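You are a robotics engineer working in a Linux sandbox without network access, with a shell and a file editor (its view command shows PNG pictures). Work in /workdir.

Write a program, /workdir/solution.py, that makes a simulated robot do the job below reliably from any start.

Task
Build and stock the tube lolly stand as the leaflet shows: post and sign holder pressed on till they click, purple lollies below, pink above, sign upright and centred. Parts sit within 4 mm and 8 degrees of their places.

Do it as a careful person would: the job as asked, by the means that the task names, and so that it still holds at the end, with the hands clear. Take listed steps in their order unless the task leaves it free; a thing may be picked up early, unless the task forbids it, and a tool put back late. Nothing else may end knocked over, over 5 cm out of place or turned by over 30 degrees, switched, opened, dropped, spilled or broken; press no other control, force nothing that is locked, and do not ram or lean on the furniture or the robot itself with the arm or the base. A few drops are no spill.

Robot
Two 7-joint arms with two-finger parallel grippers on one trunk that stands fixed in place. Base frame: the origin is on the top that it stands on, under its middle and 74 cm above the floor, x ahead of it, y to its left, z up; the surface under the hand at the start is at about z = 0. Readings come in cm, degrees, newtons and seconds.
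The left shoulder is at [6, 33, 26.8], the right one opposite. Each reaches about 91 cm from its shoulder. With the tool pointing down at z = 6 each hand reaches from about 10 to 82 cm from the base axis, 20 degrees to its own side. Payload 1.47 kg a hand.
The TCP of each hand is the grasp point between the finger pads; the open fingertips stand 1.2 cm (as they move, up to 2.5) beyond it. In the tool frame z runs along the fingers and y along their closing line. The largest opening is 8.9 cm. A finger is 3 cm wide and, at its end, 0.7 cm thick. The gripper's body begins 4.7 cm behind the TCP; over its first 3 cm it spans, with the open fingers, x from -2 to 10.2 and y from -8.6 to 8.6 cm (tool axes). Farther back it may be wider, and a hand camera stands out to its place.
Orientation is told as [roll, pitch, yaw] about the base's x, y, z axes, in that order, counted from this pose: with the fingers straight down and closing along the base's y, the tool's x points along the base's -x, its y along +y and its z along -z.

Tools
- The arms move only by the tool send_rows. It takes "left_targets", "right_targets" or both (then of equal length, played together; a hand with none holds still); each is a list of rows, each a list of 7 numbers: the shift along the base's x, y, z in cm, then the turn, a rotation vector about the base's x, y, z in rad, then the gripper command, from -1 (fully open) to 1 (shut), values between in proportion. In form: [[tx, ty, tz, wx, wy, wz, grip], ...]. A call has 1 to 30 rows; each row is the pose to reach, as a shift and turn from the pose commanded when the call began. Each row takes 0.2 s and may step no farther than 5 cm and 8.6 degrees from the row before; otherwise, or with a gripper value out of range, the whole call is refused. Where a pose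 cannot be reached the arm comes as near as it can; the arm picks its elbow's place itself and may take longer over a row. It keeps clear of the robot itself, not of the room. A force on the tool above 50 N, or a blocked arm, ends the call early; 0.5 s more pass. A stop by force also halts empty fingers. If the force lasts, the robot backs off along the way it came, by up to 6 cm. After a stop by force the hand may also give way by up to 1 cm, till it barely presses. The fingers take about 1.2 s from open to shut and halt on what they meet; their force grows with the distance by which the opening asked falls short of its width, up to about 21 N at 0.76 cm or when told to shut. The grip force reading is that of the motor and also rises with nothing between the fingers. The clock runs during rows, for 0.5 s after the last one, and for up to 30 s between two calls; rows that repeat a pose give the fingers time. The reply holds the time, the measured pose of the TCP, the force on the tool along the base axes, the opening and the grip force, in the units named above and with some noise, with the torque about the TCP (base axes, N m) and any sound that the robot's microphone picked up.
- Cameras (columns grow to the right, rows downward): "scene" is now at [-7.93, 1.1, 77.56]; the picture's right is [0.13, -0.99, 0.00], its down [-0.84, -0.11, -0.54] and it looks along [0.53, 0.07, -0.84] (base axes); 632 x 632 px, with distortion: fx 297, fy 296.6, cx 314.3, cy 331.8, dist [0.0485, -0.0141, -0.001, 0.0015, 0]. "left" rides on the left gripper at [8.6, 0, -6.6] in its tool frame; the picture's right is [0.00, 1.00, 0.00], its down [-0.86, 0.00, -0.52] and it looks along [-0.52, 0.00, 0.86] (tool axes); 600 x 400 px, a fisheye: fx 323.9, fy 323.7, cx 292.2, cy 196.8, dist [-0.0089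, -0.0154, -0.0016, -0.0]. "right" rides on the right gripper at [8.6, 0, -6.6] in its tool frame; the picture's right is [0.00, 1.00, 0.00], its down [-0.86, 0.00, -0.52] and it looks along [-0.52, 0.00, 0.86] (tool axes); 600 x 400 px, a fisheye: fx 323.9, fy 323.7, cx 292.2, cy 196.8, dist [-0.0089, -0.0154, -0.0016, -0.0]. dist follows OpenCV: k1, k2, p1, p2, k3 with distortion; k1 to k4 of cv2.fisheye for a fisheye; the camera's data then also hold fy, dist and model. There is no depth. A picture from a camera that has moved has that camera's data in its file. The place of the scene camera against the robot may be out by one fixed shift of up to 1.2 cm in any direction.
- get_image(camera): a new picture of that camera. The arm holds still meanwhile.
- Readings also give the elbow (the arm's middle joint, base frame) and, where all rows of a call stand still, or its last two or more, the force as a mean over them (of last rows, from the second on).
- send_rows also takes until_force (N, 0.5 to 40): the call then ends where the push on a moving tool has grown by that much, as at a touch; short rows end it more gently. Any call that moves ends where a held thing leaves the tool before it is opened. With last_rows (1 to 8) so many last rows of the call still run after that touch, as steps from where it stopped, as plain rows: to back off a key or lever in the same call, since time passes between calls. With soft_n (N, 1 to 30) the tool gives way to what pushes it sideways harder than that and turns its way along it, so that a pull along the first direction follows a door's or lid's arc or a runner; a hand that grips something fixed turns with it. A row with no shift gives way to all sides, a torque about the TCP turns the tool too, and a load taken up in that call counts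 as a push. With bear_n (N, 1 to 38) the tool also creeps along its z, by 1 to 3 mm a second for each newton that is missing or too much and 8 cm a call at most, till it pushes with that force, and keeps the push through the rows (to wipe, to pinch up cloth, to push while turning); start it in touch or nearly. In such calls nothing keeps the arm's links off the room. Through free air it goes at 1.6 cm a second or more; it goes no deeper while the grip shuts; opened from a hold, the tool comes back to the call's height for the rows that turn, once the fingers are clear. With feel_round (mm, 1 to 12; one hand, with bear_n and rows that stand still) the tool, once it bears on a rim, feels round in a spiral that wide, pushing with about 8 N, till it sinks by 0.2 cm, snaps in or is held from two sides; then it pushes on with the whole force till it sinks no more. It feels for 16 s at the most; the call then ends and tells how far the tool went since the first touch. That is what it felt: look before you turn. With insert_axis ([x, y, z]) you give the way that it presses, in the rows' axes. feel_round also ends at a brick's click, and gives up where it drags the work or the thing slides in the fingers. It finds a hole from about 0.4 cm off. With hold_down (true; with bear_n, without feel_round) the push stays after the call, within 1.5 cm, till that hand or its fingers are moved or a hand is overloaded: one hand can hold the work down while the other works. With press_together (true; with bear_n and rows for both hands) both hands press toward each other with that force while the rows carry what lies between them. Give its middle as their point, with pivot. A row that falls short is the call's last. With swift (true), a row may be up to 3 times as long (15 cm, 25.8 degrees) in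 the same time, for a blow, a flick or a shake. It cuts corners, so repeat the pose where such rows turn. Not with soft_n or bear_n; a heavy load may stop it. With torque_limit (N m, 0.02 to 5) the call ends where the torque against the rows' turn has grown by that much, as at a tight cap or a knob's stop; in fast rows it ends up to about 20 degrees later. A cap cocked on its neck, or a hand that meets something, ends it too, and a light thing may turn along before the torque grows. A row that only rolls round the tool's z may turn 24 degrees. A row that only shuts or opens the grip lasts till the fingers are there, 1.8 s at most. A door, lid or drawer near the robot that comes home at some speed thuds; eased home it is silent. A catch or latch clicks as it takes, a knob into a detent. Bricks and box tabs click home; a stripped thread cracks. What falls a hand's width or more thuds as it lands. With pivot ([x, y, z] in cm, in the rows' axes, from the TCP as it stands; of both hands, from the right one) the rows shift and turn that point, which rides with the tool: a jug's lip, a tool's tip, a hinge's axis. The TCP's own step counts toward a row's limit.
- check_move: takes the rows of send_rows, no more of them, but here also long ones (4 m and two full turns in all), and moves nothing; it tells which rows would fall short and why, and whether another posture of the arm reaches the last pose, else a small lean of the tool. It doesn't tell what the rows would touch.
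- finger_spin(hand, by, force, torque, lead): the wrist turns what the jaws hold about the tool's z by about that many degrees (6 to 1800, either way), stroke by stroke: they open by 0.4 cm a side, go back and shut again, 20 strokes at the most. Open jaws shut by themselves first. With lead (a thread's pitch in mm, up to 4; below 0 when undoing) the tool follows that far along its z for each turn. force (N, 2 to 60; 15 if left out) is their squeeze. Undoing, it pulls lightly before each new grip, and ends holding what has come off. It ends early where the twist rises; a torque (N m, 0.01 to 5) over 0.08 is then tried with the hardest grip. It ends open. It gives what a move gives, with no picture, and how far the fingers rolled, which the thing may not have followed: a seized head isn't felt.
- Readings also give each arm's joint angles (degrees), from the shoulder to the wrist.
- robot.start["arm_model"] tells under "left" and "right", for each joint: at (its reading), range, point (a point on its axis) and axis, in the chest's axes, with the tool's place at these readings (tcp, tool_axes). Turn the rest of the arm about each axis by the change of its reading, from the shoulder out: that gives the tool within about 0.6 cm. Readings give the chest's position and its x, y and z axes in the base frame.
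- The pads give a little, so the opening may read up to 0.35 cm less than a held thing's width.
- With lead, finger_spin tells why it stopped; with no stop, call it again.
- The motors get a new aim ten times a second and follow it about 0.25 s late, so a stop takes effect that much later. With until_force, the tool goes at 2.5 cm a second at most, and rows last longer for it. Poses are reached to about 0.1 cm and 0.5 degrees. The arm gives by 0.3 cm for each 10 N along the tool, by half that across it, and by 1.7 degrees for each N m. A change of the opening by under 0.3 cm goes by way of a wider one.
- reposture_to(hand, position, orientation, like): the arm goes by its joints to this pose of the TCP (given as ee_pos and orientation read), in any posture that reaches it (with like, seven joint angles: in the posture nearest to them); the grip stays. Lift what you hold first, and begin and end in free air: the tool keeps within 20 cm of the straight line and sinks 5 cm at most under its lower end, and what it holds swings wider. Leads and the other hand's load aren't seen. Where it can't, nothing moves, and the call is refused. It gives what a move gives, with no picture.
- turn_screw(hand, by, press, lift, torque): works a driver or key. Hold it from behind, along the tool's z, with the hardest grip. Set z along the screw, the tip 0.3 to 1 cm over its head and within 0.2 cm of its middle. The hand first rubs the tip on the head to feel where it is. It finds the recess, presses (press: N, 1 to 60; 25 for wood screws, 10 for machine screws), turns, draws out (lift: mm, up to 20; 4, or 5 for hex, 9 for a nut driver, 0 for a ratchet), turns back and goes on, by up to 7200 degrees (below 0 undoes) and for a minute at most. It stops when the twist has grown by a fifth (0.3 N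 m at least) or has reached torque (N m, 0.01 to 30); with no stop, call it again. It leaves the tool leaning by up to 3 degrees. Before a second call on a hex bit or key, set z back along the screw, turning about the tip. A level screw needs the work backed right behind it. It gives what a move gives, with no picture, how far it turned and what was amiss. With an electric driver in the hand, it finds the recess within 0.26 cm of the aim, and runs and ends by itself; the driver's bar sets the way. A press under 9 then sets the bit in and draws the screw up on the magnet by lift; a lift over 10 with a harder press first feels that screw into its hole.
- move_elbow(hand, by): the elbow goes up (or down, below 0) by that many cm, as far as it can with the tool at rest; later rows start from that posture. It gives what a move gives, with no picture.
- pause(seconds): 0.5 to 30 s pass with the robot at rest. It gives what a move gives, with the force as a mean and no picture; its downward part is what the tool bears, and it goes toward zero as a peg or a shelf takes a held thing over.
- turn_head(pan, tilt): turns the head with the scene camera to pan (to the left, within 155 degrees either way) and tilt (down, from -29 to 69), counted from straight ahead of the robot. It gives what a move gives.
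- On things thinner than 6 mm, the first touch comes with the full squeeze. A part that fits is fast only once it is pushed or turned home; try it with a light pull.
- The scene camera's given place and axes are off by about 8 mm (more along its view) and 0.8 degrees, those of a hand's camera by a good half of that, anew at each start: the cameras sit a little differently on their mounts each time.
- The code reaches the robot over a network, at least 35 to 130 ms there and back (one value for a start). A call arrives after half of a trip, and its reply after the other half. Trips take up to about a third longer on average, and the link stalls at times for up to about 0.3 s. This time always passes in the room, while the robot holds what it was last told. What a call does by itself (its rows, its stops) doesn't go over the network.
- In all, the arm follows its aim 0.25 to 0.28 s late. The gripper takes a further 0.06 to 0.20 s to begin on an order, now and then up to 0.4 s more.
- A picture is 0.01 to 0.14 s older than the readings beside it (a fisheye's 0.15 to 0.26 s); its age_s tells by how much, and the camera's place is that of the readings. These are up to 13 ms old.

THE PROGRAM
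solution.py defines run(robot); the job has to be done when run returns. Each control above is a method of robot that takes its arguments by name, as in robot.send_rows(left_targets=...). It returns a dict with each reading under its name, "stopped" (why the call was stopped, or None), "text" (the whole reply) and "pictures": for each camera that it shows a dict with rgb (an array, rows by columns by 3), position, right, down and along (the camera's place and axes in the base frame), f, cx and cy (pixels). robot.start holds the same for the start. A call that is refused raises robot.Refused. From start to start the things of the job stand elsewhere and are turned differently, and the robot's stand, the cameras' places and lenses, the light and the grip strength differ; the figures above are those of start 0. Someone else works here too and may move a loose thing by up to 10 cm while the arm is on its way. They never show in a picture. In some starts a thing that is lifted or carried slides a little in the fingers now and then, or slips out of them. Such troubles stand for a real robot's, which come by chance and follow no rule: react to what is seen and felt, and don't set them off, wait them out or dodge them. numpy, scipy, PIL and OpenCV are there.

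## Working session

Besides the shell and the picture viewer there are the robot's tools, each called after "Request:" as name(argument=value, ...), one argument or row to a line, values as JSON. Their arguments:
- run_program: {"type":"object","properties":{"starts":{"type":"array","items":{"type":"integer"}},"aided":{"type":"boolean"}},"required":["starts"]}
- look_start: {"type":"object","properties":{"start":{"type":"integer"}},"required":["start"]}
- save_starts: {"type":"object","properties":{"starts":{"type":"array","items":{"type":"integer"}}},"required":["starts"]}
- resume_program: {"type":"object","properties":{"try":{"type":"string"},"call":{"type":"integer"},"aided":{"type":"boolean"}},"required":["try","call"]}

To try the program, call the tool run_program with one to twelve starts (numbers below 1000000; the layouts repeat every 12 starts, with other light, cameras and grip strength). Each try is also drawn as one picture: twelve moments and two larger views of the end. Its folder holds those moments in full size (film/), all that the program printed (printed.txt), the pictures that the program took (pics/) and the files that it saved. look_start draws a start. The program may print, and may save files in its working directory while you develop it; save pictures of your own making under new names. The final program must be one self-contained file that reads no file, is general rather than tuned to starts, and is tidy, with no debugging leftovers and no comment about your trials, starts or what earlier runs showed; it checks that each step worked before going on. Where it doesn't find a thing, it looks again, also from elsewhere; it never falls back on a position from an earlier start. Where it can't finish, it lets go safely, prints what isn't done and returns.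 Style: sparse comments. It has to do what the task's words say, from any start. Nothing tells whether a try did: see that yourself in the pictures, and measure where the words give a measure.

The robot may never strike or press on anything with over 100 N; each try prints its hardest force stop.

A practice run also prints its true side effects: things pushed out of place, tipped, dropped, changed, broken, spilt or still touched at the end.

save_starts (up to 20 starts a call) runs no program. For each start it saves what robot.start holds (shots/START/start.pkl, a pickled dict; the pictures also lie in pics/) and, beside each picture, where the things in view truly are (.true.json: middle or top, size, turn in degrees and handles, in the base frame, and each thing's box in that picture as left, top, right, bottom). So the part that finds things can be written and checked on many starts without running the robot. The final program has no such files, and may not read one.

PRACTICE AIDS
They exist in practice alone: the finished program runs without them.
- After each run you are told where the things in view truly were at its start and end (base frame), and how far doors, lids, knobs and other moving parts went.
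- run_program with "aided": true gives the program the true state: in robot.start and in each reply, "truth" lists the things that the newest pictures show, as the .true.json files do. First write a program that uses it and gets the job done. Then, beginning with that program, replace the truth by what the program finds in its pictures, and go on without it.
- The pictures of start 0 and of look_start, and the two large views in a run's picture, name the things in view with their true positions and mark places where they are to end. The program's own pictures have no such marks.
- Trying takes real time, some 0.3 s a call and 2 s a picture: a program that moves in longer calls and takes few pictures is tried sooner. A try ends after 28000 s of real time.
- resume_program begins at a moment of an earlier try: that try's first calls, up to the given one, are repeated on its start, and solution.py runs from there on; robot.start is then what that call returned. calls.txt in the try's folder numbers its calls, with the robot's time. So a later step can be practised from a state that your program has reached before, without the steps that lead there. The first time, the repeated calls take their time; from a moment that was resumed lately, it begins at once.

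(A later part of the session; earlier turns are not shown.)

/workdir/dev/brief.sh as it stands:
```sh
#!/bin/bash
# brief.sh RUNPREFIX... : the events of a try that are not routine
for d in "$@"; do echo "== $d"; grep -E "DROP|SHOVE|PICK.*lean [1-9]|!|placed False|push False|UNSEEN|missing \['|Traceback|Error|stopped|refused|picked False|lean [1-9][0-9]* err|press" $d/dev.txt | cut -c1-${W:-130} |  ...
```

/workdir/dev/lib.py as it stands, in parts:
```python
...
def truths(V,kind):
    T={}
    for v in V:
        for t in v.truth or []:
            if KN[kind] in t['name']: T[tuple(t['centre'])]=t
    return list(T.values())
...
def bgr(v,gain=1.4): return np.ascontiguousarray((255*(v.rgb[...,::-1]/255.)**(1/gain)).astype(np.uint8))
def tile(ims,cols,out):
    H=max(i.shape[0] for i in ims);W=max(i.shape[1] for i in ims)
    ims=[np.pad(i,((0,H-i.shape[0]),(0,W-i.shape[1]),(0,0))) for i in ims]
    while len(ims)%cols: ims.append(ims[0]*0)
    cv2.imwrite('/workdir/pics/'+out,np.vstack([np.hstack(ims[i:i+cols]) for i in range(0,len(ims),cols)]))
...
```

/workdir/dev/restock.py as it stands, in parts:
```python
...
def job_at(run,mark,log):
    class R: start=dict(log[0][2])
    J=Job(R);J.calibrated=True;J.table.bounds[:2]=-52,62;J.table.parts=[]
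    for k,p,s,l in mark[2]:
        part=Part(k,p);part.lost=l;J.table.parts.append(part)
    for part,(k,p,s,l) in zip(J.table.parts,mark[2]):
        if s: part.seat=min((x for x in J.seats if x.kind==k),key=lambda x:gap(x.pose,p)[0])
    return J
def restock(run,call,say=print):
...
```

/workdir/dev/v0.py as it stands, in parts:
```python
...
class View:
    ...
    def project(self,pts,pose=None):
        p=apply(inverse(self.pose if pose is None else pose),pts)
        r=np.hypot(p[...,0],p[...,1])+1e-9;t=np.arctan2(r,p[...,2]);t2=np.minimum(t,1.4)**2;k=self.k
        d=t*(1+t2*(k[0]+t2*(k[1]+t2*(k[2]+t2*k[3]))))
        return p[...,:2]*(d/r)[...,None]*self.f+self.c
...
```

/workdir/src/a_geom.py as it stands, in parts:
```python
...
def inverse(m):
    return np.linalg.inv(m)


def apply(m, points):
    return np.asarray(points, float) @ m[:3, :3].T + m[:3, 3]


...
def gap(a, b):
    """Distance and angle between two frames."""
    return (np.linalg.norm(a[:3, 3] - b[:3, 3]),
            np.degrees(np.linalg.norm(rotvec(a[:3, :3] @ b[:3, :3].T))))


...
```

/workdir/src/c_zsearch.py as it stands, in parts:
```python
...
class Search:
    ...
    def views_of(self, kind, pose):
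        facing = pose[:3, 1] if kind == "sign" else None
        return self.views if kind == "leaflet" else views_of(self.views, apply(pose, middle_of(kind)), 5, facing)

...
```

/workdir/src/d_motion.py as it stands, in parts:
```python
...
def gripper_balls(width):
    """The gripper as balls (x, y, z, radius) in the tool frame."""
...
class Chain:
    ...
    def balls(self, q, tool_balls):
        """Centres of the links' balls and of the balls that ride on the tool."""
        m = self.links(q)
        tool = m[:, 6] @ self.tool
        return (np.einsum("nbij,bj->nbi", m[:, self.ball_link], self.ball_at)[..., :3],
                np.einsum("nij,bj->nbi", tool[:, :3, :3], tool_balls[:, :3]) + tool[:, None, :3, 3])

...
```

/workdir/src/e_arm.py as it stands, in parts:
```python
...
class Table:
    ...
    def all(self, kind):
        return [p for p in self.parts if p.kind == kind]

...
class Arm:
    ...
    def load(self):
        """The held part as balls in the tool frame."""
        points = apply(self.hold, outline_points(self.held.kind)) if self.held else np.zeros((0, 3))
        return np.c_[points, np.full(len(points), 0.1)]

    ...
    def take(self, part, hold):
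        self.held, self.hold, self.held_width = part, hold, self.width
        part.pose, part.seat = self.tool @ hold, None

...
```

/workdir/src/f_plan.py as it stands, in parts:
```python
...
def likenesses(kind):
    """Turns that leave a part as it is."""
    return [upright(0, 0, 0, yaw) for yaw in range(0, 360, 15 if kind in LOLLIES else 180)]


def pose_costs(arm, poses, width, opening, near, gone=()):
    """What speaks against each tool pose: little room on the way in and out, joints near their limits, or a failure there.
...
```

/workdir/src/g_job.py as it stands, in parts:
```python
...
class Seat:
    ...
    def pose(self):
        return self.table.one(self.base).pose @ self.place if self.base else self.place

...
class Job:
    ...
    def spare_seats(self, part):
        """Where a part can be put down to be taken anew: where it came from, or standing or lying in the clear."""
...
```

```bash
cd /workdir && cat src/f_plan.py; cat dev/rec.py dev/drop.py dev/drop3.py dev/restock.py dev/calls.py
```

```text
# ---------------------------------------------------------------- choosing grasps

# Height of the gripped spot, how far the fingertips go past it, the width there, and how the jaws stand to the part.
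ACROSS, SIDEWAYS, ENDWISE = np.eye(3), turn("z", 90), turn("x", 90)
GRIPS = {
    "post": [(12.2, 1.3, 0.83, ACROSS), (7.6, 1.0, 2.06, ACROSS), (7.6, 1.0, 2.06, SIDEWAYS)],
    "tier": [(1.9, 0.8, 2.05, ACROSS)],
    "holder": [(6.9, 1.3, 1.4, ACROSS), (6.9, 1.3, 4.0, SIDEWAYS)],
    "sign": [(7.6, 1.4, 0.3, ACROSS)],
} | dict.fromkeys(LOLLIES, [(6.6, 1.3, 2.12, ACROSS)])
LYING_GRIPS = {
    "post": [(height, 1.0, 2.06, turn("z", yaw)) for height in (7.6, 5.0) for yaw in range(0, 180, 30)],
    "holder": [(3.9, 0.6, 1.3, SIDEWAYS), (3.9, 0.6, 1.3, ACROSS), (0.9, 0.6, 2.05, SIDEWAYS), (0.9, 0.6, 1.6, ACROSS)],
} | dict.fromkeys(LOLLIES, [(4.0, 1.3, 2.12, ACROSS), (1.2, 1.3, 2.12, ACROSS), (4.0, 0.9, 8.0, ENDWISE)])


class Grasp:
    """A way for one arm to take a part: the tool's pose in the part's frame, and the openings."""

    def __init__(self, arm, kind, grip, pitch, depth, cost, aside=0.0, slack=1.6):
        height, _, self.width, jaws = grip
        axes = jaws @ tool_axes(0, pitch)
        self.arm, self.kind, self.cost = arm, kind, cost
        self.pose = frame(height * UP + axes[:, 2] * (depth - fingertip(self.width)) + aside * jaws[:, 0], axes)
        self.opening = min(self.width + (0.6 if kind == "tier" else slack), Arm.WIDEST)

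    def is_flush(self):
        """Whether the pads shut on the gripped spot, and not on something wider beside it."""
        pads = np.mgrid[-1.6:1.6:17j, -1:1:2j, -4:0.1:22j].reshape(3, -1).T * (1, self.width / 2 + 0.1, 1) + fingertip(self.width) * UP
        return distance_to(SHAPES[self.kind], apply(self.pose, pads)).min() > 0


def grasps_of(arm, part):
    """A lying part is gripped aslant so that it can be stood up, or else from above."""
    kind = part.kind
    lying = kind in LYING_GRIPS and lean_of(part.pose) > 30
    for rank, grip in enumerate(GRIPS[kind] + (LYING_GRIPS[kind] if lying else [])):
        if not lying:
            for pitch in (0, -15, 15, -30, 30, -45, 45, -60, 60):
                for less, aside in [(0, 0), (0.6, 0)] + [(0.3, 0.8), (0, 4.1)][:bool(pitch) * (1 + (kind == "sign"))]:
                    cost = abs(pitch) / 15 + 0.2 * (pitch > 0) + 3 * rank + 2 * less + 2.4 * bool(aside)
                    yield Grasp(arm, kind, grip, pitch, grip[1] - less, cost, aside * np.sign(pitch), 0.9 if less == 0.3 else 1.6)
        elif grip[3] is ENDWISE:
            yield from (Grasp(arm, kind, grip, 0, grip[1], 12 + abs(aside), aside) for aside in (0, -1.0, 1.0))
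        else:
            for pitch in (-45, 45, -30, 30, -60, 60, -90, 90, -120, 120):
                for bite, slack in ((1.3, 1.6), (0.85, 1.6), (0.55, 1.6), (0.55, 0.7)):
                    depth = (bite - 1.5 * abs(np.cos(np.radians(pitch)))) / abs(np.sin(np.radians(pitch)))
                    cost = abs(abs(pitch) - 45) / 30 + min(rank, 2) + 3 * (1.3 - bite) + 3 * (1.6 - slack)
                    yield Grasp(arm, kind, grip, pitch, depth, cost, 0, slack)


def likenesses(kind):
    """Turns that leave a part as it is."""
    return [upright(0, 0, 0, yaw) for yaw in range(0, 360, 15 if kind in LOLLIES else 180)]


def pose_costs(arm, poses, width, opening, near, gone=()):
    """What speaks against each tool pose: little room on the way in and out, joints near their limits, or a failure there.

    The parts in `near` may come between the fingers; those in `gone` will have left their places."""
    balls, but = gripper_balls(opening), (*near, *gone)
    costs = np.full(len(poses), np.inf)
    gaps = np.array([8.0 * (p[2, 2] < -0.2 and (apply(p, balls[:, :3])[:, 2] - 1.25 * balls[:, 3]).min() > -0.05) for p in poses])
    own = [s for part in near for s in part.solids()]
    for by, jaws in ((0, balls), (0, gripper_balls(width)), (2, balls), (5, balls)):
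        alive = np.nonzero(gaps > 0.25)[0]
        if len(alive):
            gaps[alive] = np.minimum(gaps[alive], arm.tool_gap([backed(poses[i], by) for i in alive], jaws, but, -8))
    alive = [i for i in np.nonzero(gaps > 0.25)[0]
             if least_gap(own, apply(poses[i], balls[:, :3])[None], balls[:, 3] + 0.3 * (balls[:, 3] > 0.9))[0] > 0.05]
    if len(alive):
        ways = [[poses[i], backed(poses[i], 7), shifted(poses[i], 7 * UP)] for i in alive]
        q, fine = arm.chain.solve(ways)
        room = arm.link_gap(q, balls, arm.other.aside()).reshape(-1, 3).min(1)
        q, fine = q.reshape(-1, 3, 7), fine.reshape(-1, 3).all(1)
        fine &= (room > 0.1) & (np.ptp(q, axis=1).max(1) < 45)
        slack = np.minimum(q - arm.chain.limits[:, 0], arm.chain.limits[:, 1] - q).min((1, 2))
        roll, wrist = np.abs(q[..., 6]).max(1), np.abs(q[..., 5]).min(1)
        strain = ramp(-slack, -15, -5) + 2 * ramp(roll, 140, 170) + roll / 400 + 2 * ramp(-wrist, -30, -8)
        strain += 3 * ramp(np.abs(q[:, 0, 0]), 100, 140)
        strain += [6 * sum(np.less(gap(poses[i], failed), (8, 25)).all() for failed in arm.shunned) for i in alive]
        crowding = 4 * ramp(-gaps[alive], -1.5, -0.25) + ramp(-gaps[alive], -4, -1.5) + 2 * ramp(-room, -4, -0.5) + 4 * ramp(-room, -1, 0)
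        stretch = np.linalg.norm([poses[i][:2, 3] - arm.chain.shoulder[:2] for i in alive], axis=1)
        across = -np.sign(arm.chain.shoulder[1]) * np.array([poses[i][1, 3] for i in alive])
        costs[alive] = np.where(fine, strain + crowding + 2 * ramp(stretch, 45, 75) + 3 * ramp(across, 3, 33), np.inf)
    return costs


def best_turn(arm, kind, places, in_part, width, opening, near, gone=()):
    """The cheapest of the tool poses that hold a part at one of `places`: its cost, and the part's pose."""
    turned = [place @ same for place in places for same in likenesses(kind)]
    costs = pose_costs(arm, [t @ in_part for t in turned], width, opening, near, gone)
    return costs.min(), turned[costs.argmin()]


def better_grasps(arms, part, goals, support=(), least=np.inf):
    """Ever cheaper grasps, from below `least`, that suit both where a part is and where it has to go."""
    for grasp in sorted((g for arm in arms for g in grasps_of(arm, part) if g.is_flush()), key=lambda g: g.cost):
        if grasp.cost >= least:
            break
        cost, source = best_turn(grasp.arm, part.kind, [part.pose], grasp.pose, grasp.width, grasp.opening, [part])
        if grasp.cost + cost < least:
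            cost += best_turn(grasp.arm, part.kind, goals, grasp.pose, grasp.width, grasp.width + 0.8, support, [part])[0]
            if grasp.cost + cost < least:
                least = grasp.cost + cost
                grasp.part, grasp.source, grasp.total = part, source, least
                yield grasp


def plan_grasp(*wishes):
    return min(better_grasps(*wishes), key=lambda grasp: grasp.total, default=None)


def plan_shove(arms, part):
    """A push along a lying part with shut fingers, to where it can be grasped: cost, arm, first tool pose and shift."""
    here, table, tips = part.pose, arms[0].table, gripper_balls(0)[:, :3][gripper_balls(0)[:, 3] < 0.5]
    points, others = apply(here, outline_points(part.kind)), table.solids([part]) + table.walls()
    axis, options = unit(here[:3, 2] * (1, 1, 0)), []
    for way in (axis, -axis):
        lane = frame(points.mean(0) + way * ((points - points.mean(0)) @ way).min(), np.c_[way, np.cross(UP, way), UP])
        starts = []
        for yaw, pitch, roll in itertools.product(range(0, 360, 30), range(-60, 61, 20), (-25, 0, 25)):
            axes = tool_axes(yaw, pitch) @ turn("x", roll)
            x, y, z = (tips @ axes.T).T
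            starts += [lane @ frame((-1.0 - x.max(), aside - y.mean(), -0.2 - z.min()), axes) for aside in (-0.8, 0, 0.8)]
        leans = np.array([180 - lean_of(start) for start in starts])
        costs = [leans / 15 + pose_costs(arm, starts, 0, 0, [part]) for arm in arms]
        for length in (3, 6, 9, 12, 16):
            if min(distance_to(others, points + way * t).min() for t in np.linspace(0, length, 9)) < -0.3:
                break
            part.pose = shifted(here, way * length)
            free = any(better_grasps(arms, part, [part.pose]))
            part.pose = here
            for arm, cost in zip(arms, costs):
                alive = np.nonzero(np.isfinite(cost))[0]
                cost[alive] += pose_costs(arm, [shifted(starts[i], way * (length + 0.6)) for i in alive], 0, 0, [], [part]) / 3
                if free and np.isfinite(cost.min()):
                    options.append((cost.min() - min(length, 9), arm, starts[cost.argmin()], way * (length + 0.6)))
    return min(options, key=lambda option: option[0], default=None)


def take_viewpoint(arm, target, wishes, but=()):
    """Go to the best of the wishes (cost, yaw, pitch, distance) that is free and has a clear sight of the target, if any."""
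    wishes = np.array(wishes, float)
    poses = np.array([viewpoint(target, *w[1:]) for w in wishes])
    balls = arm.hand_balls()
    q, fine = arm.chain.solve(poses)
    room = np.minimum(arm.tool_gap(poses, balls), arm.link_gap(q, balls))
    eyes = poses[:, :3, :3] @ CAMERA_AT + poses[:, :3, 3]
    sight = target + unit(eyes - target)[:, None] * np.linspace(3.0, wishes[:, 3] - 6, 12).T[..., None]
    centres, radii = arm.other.body()
    clear = (cdist(sight.reshape(-1, 3), centres) - radii).min(1).reshape(len(q), -1).min(1)
    clear = np.minimum(clear, least_gap(arm.table.solids(but) + arm.table.columns + TRUNK, sight, np.zeros(12)))
    costs = wishes[:, 0] + 4 * ramp(-clear, -1.2, 0) + 2 * ramp(-room, -4, -2) + np.abs(q - arm.joints).max(1) / 250
    costs += 2 * ramp(-np.abs(q[:, 5]), -25, -8)
    fine &= (room > 2) & (np.abs(q[:, 0]) < 100)
    return any(arm.try_travel(pose, 1.0) for pose in [poses[i] for i in np.argsort(costs) if fine[i]][:3])


# ---- development recorder
import pickle as _pk, traceback as _tb
np.set_printoptions(precision=2,suppress=True,linewidth=200)
_KN={'foot':'weighted stand foot','tier':'upper tier','sign':'stand sign','post':'stand post','holder':'sign holder','purple':'purple tube lolly','pink':'pink tube lolly','leaflet':'leaflet','tray':'lolly tray','block':'parts block','rest':'sign rest'}
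_HT={'foot':1.9,'tier':1.2,'sign':4.5,'post':7.35,'holder':3.9,'purple':4,'pink':4,'tray':1.1,'block':1.3,'rest':1}
_OUT=[];_LIMIT=900
def _say(*a): _OUT.append('%4d '%(len(REC.log)-1)+' '.join(str(x) for x in a))
def _err(kind,pose,last=2):
    c=apply(pose,(9.65,0,13.3) if kind=='leaflet' else (0,0,_HT[kind]))
    T=[t for tr in REC.truths[:-last-1:-1] for t in tr if _KN[kind] in t['name']]
    if not T: return str(c)
    t=min(T,key=lambda t:np.linalg.norm(c-t['centre']))
    return 'err'+str(np.r_[c-t['centre'],0 if kind in LOLLIES else wrap(yaw_of(pose)-t['yaw']+(90 if kind=='leaflet' else 0),90 if kind=='tray' else 180),lean_of(pose)-t['tilt']])
class _Rec:
    def __init__(s, robot):
        s._r=robot; s.start=robot.start; s.Refused=robot.Refused; s.log=[('start',{},robot.start)]; s.truths=[];s.fits=[];s.marks=[]
    def __getattr__(s,name):
        f=getattr(s._r,name)
        def call(**k):
            if len(s.log)>_LIMIT: raise RuntimeError('call limit')
            try: r=f(**k)
            except s.Refused as e:
                s.log.append((name,k,str(e))); _say('  [refused %s: %s]'%(name,str(e)[:200])); raise
            s.log.append((name,k,r))
            if name=='get_image': s.truths.append(r.get('truth') or [])
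            extra=[l for l in r['text'].split('\n') if not l.startswith(('left','right','chest','head','clock','taken','truth'))]
            extra=[l.replace('stopped in row 3 ','').replace('; the commanded pose is now the measured one','') for l in extra if 'as much as was asked' not in l and 'stops so far' not in l and 'every row is' not in l]
            if extra: _say('  [%s %s]'%(name,extra))
            return r
        return call
_fit_part=fit_part
def fit_part(views,kind,*a,**k):
    f=_fit_part(views,kind,*a,**k);REC.fits.append((kind.replace('held ',''),f.support,np.array(f.each),f.count,f.pose));del REC.fits[:-30];return f
def _last(kind,pose):
    F=[f for f in REC.fits if f[0]==kind and np.allclose(f[4],pose)] or [f for f in REC.fits if f[0]==kind]
    return 'sup %s n%d'%(F[-1][2],F[-1][3]) if F else ''
def _wrap(cls,name,after,before=None):
    raw=cls.__dict__[name];f=raw.__func__ if isinstance(raw,staticmethod) else raw
    def g(*a,**k):
        b=before(*a,**k) if before else None
        try: r=f(*a,**k)
        except Setback as e: _say('  !',name,e);raise
        after(r,b,*a,**k);return r
    setattr(cls,name,staticmethod(g) if isinstance(raw,staticmethod) else g)
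def _mark(j,tag): REC.marks.append((len(REC.log)-1,tag,[(p.kind,p.pose,bool(p.seat),p.lost) for p in j.table.parts],{a.hand:(a.camera.mount,a.held and (a.held.kind,a.hold)) for a in j.arms}))
def _stock(r,b,j,views):
    _mark(j,'stock')
    _say('STOCK',len(views),'views; edges',j.table.bounds,[np.r_[a.camera.mount[:3,3],np.degrees(rotvec(a.camera.mount[:3,:3]))] for a in j.arms] if not b else '')
    for p in j.table.parts:
        e=_err(p.kind,p.pose,len(views)+8)
        if not e.startswith('err') or np.abs(np.array(e[4:-1].split(),float)*(1,1,1,.06,.06)).max()>(1.2 if p.kind=='leaflet' else .25) or lean_of(p.pose)>3: _say('     ',p.kind,'seated'*bool(p.seat),p.pose[:3,3],'lean %.0f'%lean_of(p.pose),e)
    _say('      missing',[k for k,n in STOCK.items() if len(j.table.all(k))<n],'empty',len(j.empty_seats()))
_wrap(Job,'take_stock',_stock,lambda j,v:j.calibrated)
def _pick0(j,g): _say('PICK',g.kind,g.arm.hand,g.source[:3,3],'lean %.0f cost %.1f pitch %.0f'%(lean_of(g.source),g.total,lean_of(g.pose@frame(rotation=TOOL_DOWN))))
def _pick1(r,b,j,g): _mark(j,'picked');_say('   picked',r,'w',g.arm.width)
_wrap(Job,'pick',_pick1,_pick0)
def _shut(a):
    if not REC.fits: return
    F=REC.fits[-1];F=max([f for f in REC.fits[-9:] if f[0]=='post'],key=lambda f:f[1]) if F[0]=='post' else F
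    _say('   hover',_err(F[0],F[4],3),'sup',F[2],'n',F[3])
_wrap(Arm,'shut',lambda *a:None,_shut)
def _base(r,b,j,views):
    for p,q in b: _say('   base',p.kind,_err(p.kind,p.pose),_last(p.kind,np.eye(4)),'moved %.2f %.1f'%gap(q,p.pose))
_wrap(Job,'sight_stand',_base,lambda j,v:[(p,p.pose) for p in j.table.parts if p.kind=='foot' or p.kind=='tier' and p.seat])
_wrap(Job,'press_on',lambda r,b,j,p,s:b<len(REC.log) and _say('   press',r),lambda *a:len(REC.log))
_wrap(Job,'centre_sign',lambda r,b,j:[_say('   signfit',_err('sign',f[4],4),apply(inverse(j.table.one('sign').pose)@f[4],4.5*UP),round(lean_of(f[4]),1),f[2]) if f[0]=='sign' else _say('      slot',_err('holder',f[4])) for f in REC.fits],lambda *a:REC.fits.clear())
def _hold(r,b,j,a,views):
    _mark(j,'hold');d=a.hold@inverse(b)
    _say('   hold','' if r else 'UNSEEN',_err(a.held.kind,a.held.pose),_last(a.held.kind,a.held.pose),'tip moved',(a.hold-b)[:3,3],'swing %.1f'%np.degrees(rotvec(d[:3,:3])[1]))
_wrap(Job,'sight_hold',_hold,lambda j,a,v:a.hold)
_wrap(Job,'push_home',lambda r,b,j,a,s,w:_say('   push',r,'off',(a.held.pose-s.pose)[:3,3],'F',a.reading('contact_force')))
def _place(r,b,j,a,s): _mark(j,'placed');_say('   placed',r,'seat'*bool(b.seat),_err(b.kind,b.pose),_last(b.kind,b.pose))
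_wrap(Job,'place',_place,lambda j,a,s:a.held)
_wrap(Job,'shove',lambda r,b,j,p:lean_of(p.pose)>30 and (_mark(j,'shove'),_say('SHOVE',r,p.kind,b[:3,3],'->',p.pose[:3,3])),lambda j,p:p.pose)
_wrap(Job,'call_witness',lambda r,b,j,a,s:r or _say('   no witness'))
_run=run
def run(robot):
    global REC
    REC=_Rec(robot); t=time.time(); c=time.process_time()
    try: _run(REC)
    except Exception: _say(_tb.format_exc());print(_tb.format_exc().strip().split('\n')[-1])
    finally:
        if type(robot).__name__!='Replay':
            open('dev.txt','w').write('\n'.join(_OUT)+'\n')
            for n,k,r in REC.log:
                for p in (r.get('pictures') or {}).values() if isinstance(r,dict) else (): p.pop('rgb',None)
            _pk.dump(REC.log,open('log.pkl','wb'));_pk.dump(REC.marks,open('marks.pkl','wb'))
        print('calls %d, real %.0f s, cpu %.0f s'%(len(REC.log),time.time()-t,time.process_time()-c))

# practice only: let go of parts on their way
_LIMIT=1300
_ODDS={'post':.6,'tier':.6,'holder':.6,'purple':.2,'pink':.25,'sign':1.0};_LEFT={'post':1,'tier':1,'holder':1,'purple':2,'pink':2,'sign':1}
_RNG=[]
_take=Arm.take
def _doom(a,part,hold):
    if not _RNG: _RNG.append(np.random.default_rng(int(abs(a.camera.mount[:3,3]).sum()*1e6)))
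    _take(a,part,hold);a.doom=_LEFT[part.kind]>0 and _RNG[0].random()<_ODDS[part.kind]
    if part.kind not in LOLLIES: _LEFT[part.kind]=0
Arm.take=_doom
_hop=Arm.hop
def _drop_hop(a,q):
    if a.held and a.doom:
        a.doom=False;_LEFT[a.held.kind]-=1
        _hop(a,a.joints+(q-a.joints)*_RNG[0].uniform(0.05,1))
        _say('DROP',a.held.kind,a.held.pose[:3,3])
        a.link.call('send_rows',**{a.hand+'_targets':[[0,0,0,0,0,0,float(1-2*(a.width+1.5)/8.9)]]*3})
        a.rows([np.zeros(6)]*8)
    _hop(a,q)
Arm.hop=_drop_hop

_ODDS.update(sign=0,purple=.1,pink=.3,tier=.7,post=.5,holder=.5);_LEFT.update(purple=1)
"""python3 dev/restock.py RUN:CALL ... : take_stock offline on the survey that ended at that call, from the state before it"""
exec(open('/workdir/dev/lib.py').read());exec(open('/workdir/dev/fake.py').read())
import sys
def job_at(run,mark,log):
    class R: start=dict(log[0][2])
    J=Job(R);J.calibrated=True;J.table.bounds[:2]=-52,62;J.table.parts=[]
    for k,p,s,l in mark[2]:
        part=Part(k,p);part.lost=l;J.table.parts.append(part)
    for part,(k,p,s,l) in zip(J.table.parts,mark[2]):
        if s: part.seat=min((x for x in J.seats if x.kind==k),key=lambda x:gap(x.pose,p)[0])
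    return J
def restock(run,call,say=print):
    marks=pickle.load(open('/workdir/runs/%s/marks.pkl'%run,'rb'));log=pickle.load(open('/workdir/runs/%s/log.pkl'%run,'rb'))
    i=max(i for i,m in enumerate(marks) if m[1]=='stock' and m[0]<=call);m,before=marks[i],marks[i-1]
    J=job_at(run,before,log);cams={h:Camera() for h in HANDS}
    for h in HANDS:
        cams[h].mount=m[3][h][0]
        if before[3][h][1] and not m[3][h][1]: min(J.table.all(before[3][h][1][0]),key=lambda p:bool(p.seat)-p.pose[2,3]/100).lost=True
    V=runviews(run,cams,max(before[0],m[0]-48),m[0]);t=time.time();J.take_stock(V)
    say('==',run,m[0],len(V),'views %.0fs'%(time.time()-t),'missing',[k for k,n in STOCK.items() if len(J.table.all(k))<n],'empty',len(J.empty_seats()))
    for p in J.table.parts:
        e=err(V,p.kind,p.pose) if p.kind in GRIPS else None
        if e is not None and (np.abs(e*(1,1,1,.03,.06)).max()>.25 or lean_of(p.pose)>3 or (not p.seat and p.pose[2,3]>1)): say('   ',p.kind,'seated'*bool(p.seat),p.pose[:3,3],'lean %.0f'%lean_of(p.pose),e)
    return J,V
if __name__=='__main__':
    for x in sys.argv[1:]: restock(x.split(':')[0],int(x.split(':')[1]))
import pickle,numpy as np,sys
log=pickle.load(open('/workdir/runs/%s/log.pkl'%sys.argv[1],'rb'))
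for i in range(int(sys.argv[2]),int(sys.argv[3])):
    n,k,r=log[i];h=k.get('hand') or k.get('camera') or [x for x in ('left','right') if x+'_targets' in k][0]
    a={a:np.round(b,1).tolist() for a,b in k.items() if a in('position','orientation','like','until_force')}
    if n=='send_rows': a['rows']=(len(k[h+'_targets']),np.round(k[h+'_targets'][-1],2).tolist())
    print(i,n[:6],h,a,r if isinstance(r,str) else (r[h+'_ee_pos'],r[h+'_joint angles'] if 'q' in sys.argv else r[h+'_contact_force'],r[h+'_width'],(r['stopped'] or '')[:30]) if h+'_ee_pos' in r else '')
```

```bash
cd /workdir && awk '$1>=258 && $1<=335' runs/043_start106/dev.txt | cut -c1-200; python3 dev/calls.py 043_start106 300 320 q | cut -c1-260; echo; dev/brief.sh runs/043_start107 | head -20; dev/brief.sh runs/043_start115 | head -30
```

```text
 258 STOCK 19 views; edges [-52.  66.  66.] 
 258       post  [22.61  9.58  0.8 ] lean 0 err[ 0.01 -0.12 -0.05  5.95  0.  ]
 258       purple  [50.85 25.28  1.07] lean 90 err[-0.06  0.01 -0.01  0.   -0.24]
 258       purple  [21.92 21.53  1.07] lean 88 err[-0.02 -0.02  0.09  0.   -1.7 ]
 258       missing [] empty 10
 258 PICK purple left [50.85 25.28  1.07] lean 90 cost 7.4 pitch 60
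 275    hover err[ 0.06 -0.08 -0.04  0.   -0.69] sup [0.85 0.88 0.85] n 159
 278    picked True w 2.11
 285    base foot err[-0.   -0.02  0.    0.03  0.  ] sup [0.5  0.65] n591 moved 0.00 0.0
 285    hold  err[ 0.04 -0.05 -0.08  0.    0.86] sup [0.73 0.83] n192 tip moved [-0.01 -0.01  0.35] swing -1.9
 289    base foot err[-0.   -0.02  0.    0.03  0.  ] sup [0.32 0.68] n605 moved 0.00 0.0
 289    hold  err[-0.04  0.01 -0.09  0.    0.35] sup [0.72 0.85] n192 tip moved [-0.03 -0.06  0.07] swing -0.2
 290    push True off [-0.09 -0.04 -0.03] F [-0.5  1.5  4.6]
 294    placed True seat err[ 0.   -0.12  0.    0.    0.  ] sup [0.59 0.83] n133
 294 PICK purple left [21.92 21.53  1.07] lean 88 cost 18.2 pitch 120
 312    hover err[ 0.08  0.   -0.04  0.   -0.57] sup [0.81 0.8  0.77] n 150
 315    picked True w 2.04
 315    placed False  err[ 0.29  0.09  3.53  0.   -0.63] sup [0.81 0.8  0.77] n150
 315    placed False  err[ 0.29  0.09  3.53  0.   -0.63] sup [0.81 0.8  0.77] n150
 332 STOCK 7 views; edges [-52.  66.  66.] 
 332       purple  [40.08 33.05 37.61] lean 120 err[-0.05  0.15  0.11  0.   -1.  ]
 332       post  [22.61  9.58  0.8 ] lean 0 err[ 0.01 -0.12 -0.05  5.95  0.  ]
 332       missing [] empty 9
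 332    placed False  err[-0.05  0.15  0.21  0.   -1.  ] sup [0.63 0.7  0.88 0.89 0.88] n277
 332    placed False  err[-0.05  0.15  0.21  0.   -1.  ] sup [0.63 0.7  0.88 0.89 0.88] n277
300 get_im left {} 
301 send_r left {'rows': (2, [0.0, 0.0, 4.0, 0.0, 0.0, 0.0, 0.16])} ([32.02, 22.35, 13.14], [4.9, -8.1, -1.2, 144.5, 24.9, 71.9, -120.0], 3.71, '')
302 repost left {'position': [21.3, 27.3, 16.4], 'orientation': [19.2, 30.3, 75.3], 'like': [-7.4, -35.1, 0.0, 160.2, 18.6, 85.8, -123.9]} ([21.32, 27.32, 16.36], [-6.0, -35.4, -1.4, 160.4, 18.0, 85.5, -123.2], 3.71, '')
303 send_r left {'until_force': 8, 'rows': (2, [0.03, -0.05, -3.99, -0.0, 0.0, -0.0, 0.16])} ([21.39, 27.41, 12.3], [-5.2, -29.4, -1.6, 164.0, 18.7, 76.5, -125.9], 3.71, '')
304 get_im left {} 
305 send_r left {'rows': (2, [0.0, 0.0, 4.0, 0.0, 0.0, 0.0, 0.16])} ([21.21, 27.3, 16.12], [-5.3, -35.4, -2.0, 160.8, 17.7, 85.0, -123.0], 3.71, '')
306 repost left {'position': [25.7, 24.1, 13.0], 'orientation': [19.2, 30.3, 75.3], 'like': [0.8, -20.8, 0.0, 156.4, 23.6, 73.8, -121.8]} ([25.75, 24.07, 13.07], [-0.6, -20.5, 1.6, 156.1, 23.9, 74.1, -122.0], 3.71, '')
307 send_r left {'until_force': 8, 'rows': (2, [-0.05, 0.04, -4.03, -0.0, -0.0, 0.0, 0.16])} ([25.61, 24.14, 9.03], [0.1, -14.2, 1.6, 158.6, 25.7, 65.7, -125.4], 3.68, '')
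308 get_im left {} 
309 check_ left {} 
310 send_r left {'rows': (2, [-1.11, -1.29, -2.4, 0.02, -0.01, -0.01, 0.16])} ([24.45, 22.8, 6.63], [2.6, -12.4, 3.7, 162.0, 29.0, 59.3, -125.9], 3.72, '')
311 send_r left {'until_force': 4, 'rows': (8, [-1.7, -1.38, -3.3, 0.0, 0.01, -0.0, 0.16])} ([22.87, 21.45, 3.43], [5.6, -7.1, 5.7, 164.8, 34.9, 51.5, -128.7], 3.67, 'stopped in row 8 (left hand): ')
312 send_r left {'rows': (1, [0.07, 0.05, 0.12, 0.0, 0.0, 0.0, 0.16])} ([22.93, 21.55, 3.51], [5.4, -7.3, 5.5, 164.7, 34.6, 51.7, -128.6], 3.74, '')
313 send_r left {'rows': (1, [0.0, 0.0, 0.0, 0.0, 0.0, 0.0, 1.0])} ([22.94, 21.54, 3.5], [5.4, -7.3, 5.5, 164.7, 34.6, 51.7, -128.6], 2.04, '')
314 send_r left {'rows': (2, [0.0, 0.0, 0.0, 0.0, 0.0, 0.0, 1.0])} ([22.94, 21.54, 3.5], [5.4, -7.3, 5.5, 164.7, 34.6, 51.7, -128.6], 2.04, '')
315 send_r left {'until_force': 10, 'rows': (7, [0.0, 0.0, 3.5, 0.0, 0.0, 0.0, 1.0])} ([23.09, 21.66, 7.04], [4.4, -15.8, 4.8, 164.2, 30.7, 60.0, -124.2], 2.04, '')
316 send_r left {'rows': (4, [0.0, 0.0, 8.0, 0.0, 0.0, 0.0, 1.0])} ([22.88, 21.66, 15.19], [3.3, -30.8, 3.0, 159.7, 25.8, 78.2, -116.4], 2.04, '')
317 repost left {'position': [41.0, 33.0, 40.0], 'orientation': [0.0, 0.0, -180.0], 'like': [0.0, -22.9, 0.0, 111.1, 0.0, 91.9, -0.0]} ([41.06, 33.06, 40.01], [-0.4, -22.9, 0.1, 111.0, 0.3, 91.8, -0.2], 2.04, '')
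318 send_r right {'until_force': 8, 'rows': (4, [-6.73, 0.96, -6.05, -0.0, -0.09, 0.0, -1.0])} ([34.43, -31.96, 33.9], [0.5, -42.3, 1.2, 135.5, 0.6, 82.0, 1.6], 8.88, '')
319 get_im right {} 

== runs/043_start107
 174 DROP post [33.51  7.29 13.91]
 177   ! place the post slipped out of the fingers
 219       missing ['post'] empty 8
== runs/043_start115
  56       holder  [22.28 11.76  1.05] lean 80 err[ 0.   -0.    0.02 -2.23 -0.79]
 111   [reposture_to ['heard: thud', 'stopped (left hand): the held thing left the tool']]
 112   ! place the purple slipped out of the fingers
 154       purple  [51.09 35.87  1.07] lean 86 err[ 0.01 -0.01  0.26  0.   -4.13]
 154 PICK purple left [51.09 35.87  1.07] lean 86 cost 4.7 pitch 45
 204 DROP post [39.28 -0.44 19.86]
 251       purple  [39.74 10.92  1.86] lean 7 err[ 0.   -0.01 -0.07  0.   -0.28]
 251       missing ['post'] empty 10
 299       post  [50.01 17.97  2.76] lean 89 err[ 0.8   1.46 -0.04 14.17 -1.73]
 299       purple  [39.78 10.94  1.86] lean 7 err[ 0.01  0.01 -0.07  0.   -0.34]
 299       holder  [22.28 11.76  1.05] lean 80 err[ 0.    0.1   0.02 -2.23 -0.79]
 299 PICK purple left [39.78 10.94  1.86] lean 7 cost 0.1 pitch 0
 348 PICK post right [50.01 17.97  2.76] lean 89 cost 15.2 pitch 90
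 361   ! pick the post part is not where it was
 404       missing ['post'] empty 8
```

```bash
cd /workdir && cat dev/lib.py | head -60; cat dev/fake.py; cat > /tmp/d106.py <<'E'
import sys;sys.argv=['x']
__name__='m'
exec(open('/workdir/dev/restock.py').read())
run='043_start106'
marks=pickle.load(open('/workdir/runs/%s/marks.pkl'%run,'rb'));log=pickle.load(open('/workdir/runs/%s/log.pkl'%run,'rb'))
m=[m for m in marks if m[0]==315][0]
J=job_at(run,m,log);J.link.state=log[315][2]
a=J.arms[0];part=min(J.table.all('purple'),key=lambda p:gap(p.pose,a.tool)[0]);a.take(part,m[3]['left'][1][1])
print(a.hold,part.pose)
S=J.spare_seats(part)
for s in S:
    poses=[s.pose@l@inverse(a.hold) for l in likenesses('purple')];balls=gripper_balls(a.width+.8)
    low=np.array([(apply(p,balls[:,:3])[:,2]-1.25*balls[:,3]).min() if p[2,2]<-.2 else -9 for p in poses])
    print(s.pose[:3,3],s.pose[:3,2],low.max(),pose_costs(a,poses,a.width,a.width+.8,[]).min())
E
python3 /tmp/d106.py
```

```text
import glob,pickle,time,os
for _f in sorted(glob.glob('/workdir/src/*.py'),key=lambda f:f.replace('a_','a0')): exec(compile(open(_f).read(),_f,'exec'))
np.set_printoptions(precision=2,suppress=True,linewidth=170)
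def tool_of(st,h): return frame(st[h+'_ee_pos'],Rotation.from_euler('xyz',st[h+'_orientation'],degrees=True).as_matrix()@TOOL_DOWN)
COLS=[cylinder(5,0,31,None,6,y) for y in (-33,33)]
def loadlog(path):
    log=pickle.load(open('/workdir/runs/'+path+'/log.pkl','rb'));F=iter(picfiles(path))
    for n,k,r in log:
        if n=='get_image' and 'rgb' not in r['pictures'][k['camera']]: r['pictures'][k['camera']]['rgb']=cv2.imread(next(F))[...,::-1].copy()
    return log
def logviews(path,cams=None,learn=True):
    log=loadlog(path);out=[];last=log[0][2]
    cams=cams or {h:Camera() for h in HANDS}
    for i,(n,k,r) in enumerate(log):
        if isinstance(r,dict) and 'clock' in r: last=r
        if n=='get_image':
            h=k['camera'];T=tool_of(last,h)
            v=View(r['pictures'][h],cams[h],finger_solids(T,last[h+'_width'])+COLS+TRUNK);v.hand=h;v.truth=r.get('truth');v.call=i;v.state=last;v.tool=T;out.append(v)
            if learn and len(out)<=13: v.learn_table()
    return out
KN={'foot':'weighted stand foot','tier':'upper tier','sign':'stand sign','post':'stand post','holder':'sign holder','purple':'purple tube lolly','pink':'pink tube lolly','leaflet':'leaflet','tray':'lolly tray','block':'parts block','rest':'sign rest'}
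HT={'foot':1.9,'tier':1.2,'sign':4.5,'post':7.35,'holder':3.9,'purple':4,'pink':4,'tray':1.1,'block':1.3,'rest':1}
def centre(kind,pose): return apply(pose,(9.65,0,13.3) if kind=='leaflet' else (0,0,HT[kind]))
def truths(V,kind):
    T={}
    for v in V:
        for t in v.truth or []:
            if KN[kind] in t['name']: T[tuple(t['centre'])]=t
    return list(T.values())
def err(V,kind,pose):
    c=centre(kind,pose);T=truths(V,kind)
    if not T: return None
    t=min(T,key=lambda t:np.linalg.norm(c-t['centre']))
    return np.r_[c-t['centre'],0 if kind in('purple','pink') else wrap(yaw_of(pose)-t['yaw']+(90 if kind=='leaflet' else 0),90 if kind=='tray' else 180),lean_of(pose)-t['tilt']]
def bgr(v,gain=1.4): return np.ascontiguousarray((255*(v.rgb[...,::-1]/255.)**(1/gain)).astype(np.uint8))
def tile(ims,cols,out):
    H=max(i.shape[0] for i in ims);W=max(i.shape[1] for i in ims)
    ims=[np.pad(i,((0,H-i.shape[0]),(0,W-i.shape[1]),(0,0))) for i in ims]
    while len(ims)%cols: ims.append(ims[0]*0)
    cv2.imwrite('/workdir/pics/'+out,np.vstack([np.hstack(ims[i:i+cols]) for i in range(0,len(ims),cols)]))
def draw(v,kind,pose,others=(),size=380,pad=12,gain=1.4,marks=True):
    e=Edges(v,kind,pose,2,others);pts=e.expected if len(e.expected) else v.project(pose[:3,3])[None]
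    c=(pts.max(0)+pts.min(0))/2;r=(pts.max(0)-pts.min(0)).max()/2+pad;s=size/(2*r)
    M=np.array([[-s,0,size/2+s*c[0]],[0,-s,size/2+s*c[1]]]);im=cv2.warpAffine(bgr(v,gain),M,(size,size),flags=cv2.INTER_CUBIC)
    if marks:
      for p,f,w,o in zip(e.expected,e.found,e.weight,e.outline):
        P=lambda p:tuple(int(x) for x in np.round((M@np.r_[p,1])*16))
        cv2.circle(im,P(p),20,((0,255,0) if o else (255,255,0)) if w>.3 else (0,0,255),-1,cv2.LINE_AA,4)
        if w>.3: cv2.line(im,P(p),P(f),(255,0,255),1,cv2.LINE_AA,4)
    return im
def ortho(v,o,ex,ey,w,h,s=40,grid=1.,gain=1.5):
    a=np.arange(w[0]*s,w[1]*s)/s;b=np.arange(h[1]*s,h[0]*s,-1)/s
    P=np.array(o,float)+a[None,:,None]*np.array(ex,float)+b[:,None,None]*np.array(ey,float)
    uv=v.project(P).astype(np.float32);im=cv2.remap(bgr(v,gain),uv[...,0],uv[...,1],cv2.INTER_CUBIC);ov=im.copy()
    for x in np.arange(np.ceil(w[0]/grid)*grid,w[1],grid):
        u=int(round((x-w[0])*s));cv2.line(ov,(u,0),(u,im.shape[0]),(255,0,0),1);[cv2.putText(i,'%g'%x,(u+1,10),0,.35,(0,255,255)) for i in (im,ov)]
    for y in np.arange(np.ceil(h[0]/grid)*grid,h[1],grid):
        u=int(round((h[1]-y)*s));cv2.line(ov,(0,u),(im.shape[1],u),(255,0,0),1);[cv2.putText(i,'%g'%y,(0,u-1),0,.35,(0,255,255)) for i in (im,ov)]
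    return cv2.addWeighted(im,.75,ov,.25,0)
def cams_of(m):
import json,pickle
def truth_parts(s):
    V=logviews('006_start%d'%s,learn=False);T={}
    for v in V:
        for t in v.truth or []: T[(t['name'],tuple(t['centre']))]=t
    for c in ['scene','left','right']:
        for t in json.load(open(f'/workdir/shots/{s}/pics/000_{c}.true.json'))['things']: T[(t['name'],tuple(t['centre']))]=t
    out=[]
    for t in T.values():
        k=[k for k in KN if KN[k] in t['name']]
        if not k: continue
        k=k[0];c=np.array(t['centre'])
        if k=='leaflet': P=upright(c[0]-9.65,c[1],0,t['yaw']+90)
        else:
            P=upright(*c,t['yaw'])
            if t['tilt']>30: P=LYING[s](c)
            P=P@frame((0,0,-HT[k]))
        out.append(Part(k,P))
    return out
LYING={1:lambda c:frame(c,turn('z',176)@turn('x',-92)),7:lambda c:frame(c,turn('z',-58)@turn('y',-81))}
class Fake:
    class Refused(Exception): pass
    def __init__(s,n):
        s.start=pickle.load(open('/workdir/shots/%d/start.pkl'%n,'rb'));s.C={h:Chain(s.start,h) for h in HANDS};s.st=dict(s.start);s.calls=0
    def put(s,h,q):
        P=s.C[h].forward(q)[0];s.st=dict(s.st);s.st.update({h+'_joint angles':list(q),h+'_ee_pos':P[:3,3],h+'_orientation':Rotation.from_matrix(P[:3,:3]@TOOL_DOWN).as_euler('xyz',degrees=True),'text':'','stopped':None})
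    def send_rows(s,**k):
        s.calls+=1
        for h in HANDS:
            if h+'_targets' in k:
                P=tool_of(s.st,h);q=np.array(s.st[h+'_joint angles'],float)
                for r in k[h+'_targets']:
                    q=s.C[h].solve([frame(P[:3,3]+r[:3],cv2.Rodrigues(np.array(r[3:6]))[0]@P[:3,:3])],q)[0][0]
                s.put(h,q)
                s.st[h+'_width']=max((1-r[6])*4.45,getattr(s,'w',0))
        return s.st
    def reposture_to(s,hand,position,orientation,like):
        s.calls+=1;s.put(hand,np.array(like));return s.st
[[ 0.5   0.    0.87 -0.98]
 [ 0.    1.    0.    0.  ]
 [-0.87 -0.    0.5   2.4 ]
 [ 0.    0.    0.    1.  ]] [[ 0.26 -0.87 -0.42 22.28]
 [-0.11  0.41 -0.91 21.62]
 [ 0.96  0.28  0.01  4.58]
 [ 0.    0.    0.    1.  ]]
[ 19.99 -40.    -0.  ] [0. 0. 1.] -9 inf
[ 15.73 -40.     1.06] [ 1. -0.  0.] 0.6973466887410475 inf
[ 17.87 -43.7    1.06] [0.5  0.87 0.  ] 0.6973466887410475 inf
[21.99 24.   -0.  ] [0. 0. 1.] -9 inf
[17.73 24.    1.06] [ 1. -0.  0.] 0.6973466887410475 inf
[19.87 20.3   1.06] [0.5  0.87 0.  ] 0.6973466887410475 inf
[19.86 27.7   1.06] [ 0.5  -0.87  0.  ] 0.6973466887410475 inf
[ 41.99 -40.    -0.  ] [0. 0. 1.] -9 inf
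```

```bash
cd /workdir && sed -n 60,100p dev/lib.py; cat > /tmp/d107.py <<'E'
import sys;sys.argv=['x']
__name__='m'
exec(open('/workdir/dev/restock.py').read())
ims=[]
for run,call in (('043_start107',219),('043_start115',251),('043_start115',404)):
    J,V=restock(run,call)
    t=truths(V,'post')[-1];print(t)
    c=np.array(t['centre'])
    for v in views_of(V,c,4):
        uv=v.project(c);s=380/(2*11*324/np.linalg.norm(c-v.pose[:3,3]))
        M=np.array([[-s,0,190+s*uv[0]],[0,-s,190+s*uv[1]]]);ims.append(cv2.warpAffine(bgr(v),M,(380,380),flags=cv2.INTER_CUBIC))
    pickle.dump(([(p.kind,p.pose,bool(p.seat)) for p in J.table.parts]),open('/tmp/%s_%d.pkl'%(run,call),'wb'))
tile(ims,4,'post_on_foot.png')
E
python3 /tmp/d107.py
```

```text
def cams_of(m):
    cams={h:Camera() for h in HANDS}
    for h,x in zip(HANDS,np.reshape(m,(2,6))): cams[h].mount=twist(x)
    return cams
def mv(c): return np.r_[c.mount[:3,3],np.degrees(rotvec(c.mount[:3,:3]))]
def tagged(run,cams):
    V={v.call:v for v in logviews(run,cams,learn=False)};D={}
    for i,t,h,hold in pickle.load(open('/workdir/runs/%s/tags.pkl'%run,'rb')):
        V[i].hold=hold;D.setdefault(t,V[i])
    return D
def picfiles(run): return sorted([f for f in glob.glob('/workdir/runs/%s/pics/*.png'%run) if not os.path.basename(f).startswith('000_')],key=lambda f:int(os.path.basename(f).split('_')[0]))
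def readpic(f):
    import json
    p=json.load(open(f[:-4]+'.json'));p['rgb']=cv2.imread(f)[...,::-1].copy();return p
def rawsheet(run,idx,cols=4,scale=.55,out='a.png'):
    F=picfiles(run);ims=[]
    for i in idx:
        im=cv2.resize((255*(cv2.imread(F[i])/255.)**(1/1.3)).astype(np.uint8),None,fx=scale,fy=scale,interpolation=cv2.INTER_AREA);cv2.putText(im,'%d %s'%(i,os.path.basename(F[i])[:-4]),(3,14),0,.45,(0,255,255));ims.append(im)
    tile(ims,cols,out)
def state_at(run,call,log=None):
    """views and table as the program had them at the first mark from this call on"""
    marks=pickle.load(open('/workdir/runs/%s/marks.pkl'%run,'rb'));m=next(m for m in marks if m[0]>=call)
    T=Table();T.parts=[Part(k,p) for k,p,s,l in m[2] if not l];cams={h:Camera() for h in HANDS}
    for h in HANDS: cams[h].mount=m[3][h][0]
    return m,T,cams
def runviews(run,cams,lo=0,hi=10**9):
    log=pickle.load(open('/workdir/runs/'+run+'/log.pkl','rb'));F=picfiles(run);F=iter(F[len(F)-sum(n=='get_image' for n,k,r in log):]);out=[];last=log[0][2];n0=0
    class L: state=last
    T=Table();A={h:Arm(L,h,T) for h in HANDS};A['left'].other,A['right'].other=A['right'],A['left'];time.sleep=lambda s:None
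    for i,(n,k,r) in enumerate(log):
        if isinstance(r,dict) and 'clock' in r: L.state=r
        if n=='get_image':
            f=next(F);n0+=1;h=k['camera']
            if n0>13 and not lo<=i<=hi: continue
            r['pictures'][h]['rgb']=cv2.imread(f)[...,::-1].copy();L.call=lambda *a,**k:r;A[h].camera=cams[h];v=A[h].look()
            v.hand=h;v.truth=r.get('truth');v.call=i;v.state=L.state;v.tool=A[h].tool
            if n0<=13: v.learn_table()
            if lo<=i<=hi: out.append(v)
    return out
== 043_start107 219 19 views 6s missing ['post'] empty 8
{'name': 'stand post', 'centre': [37.7, 4.6, 3.1], 'size': [2.7, 2.7, 14.7], 'yaw': -97.0, 'tilt': 89, 'foot_top_z': [1.2, 5.0]}
== 043_start115 251 19 views 6s missing ['post'] empty 10
    purple  [39.74 10.92  1.86] lean 7 [ 0.   -0.01 -0.07  0.   -0.27]
    holder  [22.28 11.76  1.05] lean 80 [ 0.    0.1   0.02 -2.23 -0.79]
{'name': 'stand post', 'centre': [46.0, 9.9, 2.9], 'size': [2.7, 2.7, 14.7], 'yaw': -40.0, 'tilt': 91, 'foot_top_z': [1.2, 4.6]}
== 043_start115 404 21 views 7s missing ['post'] empty 8
    holder  [22.28 11.76  1.05] lean 80 [ 0.    0.1   0.02 -2.23 -0.79]
{'name': 'stand post', 'centre': [46.0, 9.9, 2.9], 'size': [2.7, 2.7, 14.7], 'yaw': -40.0, 'tilt': 91, 'foot_top_z': [1.2, 4.6]}
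```

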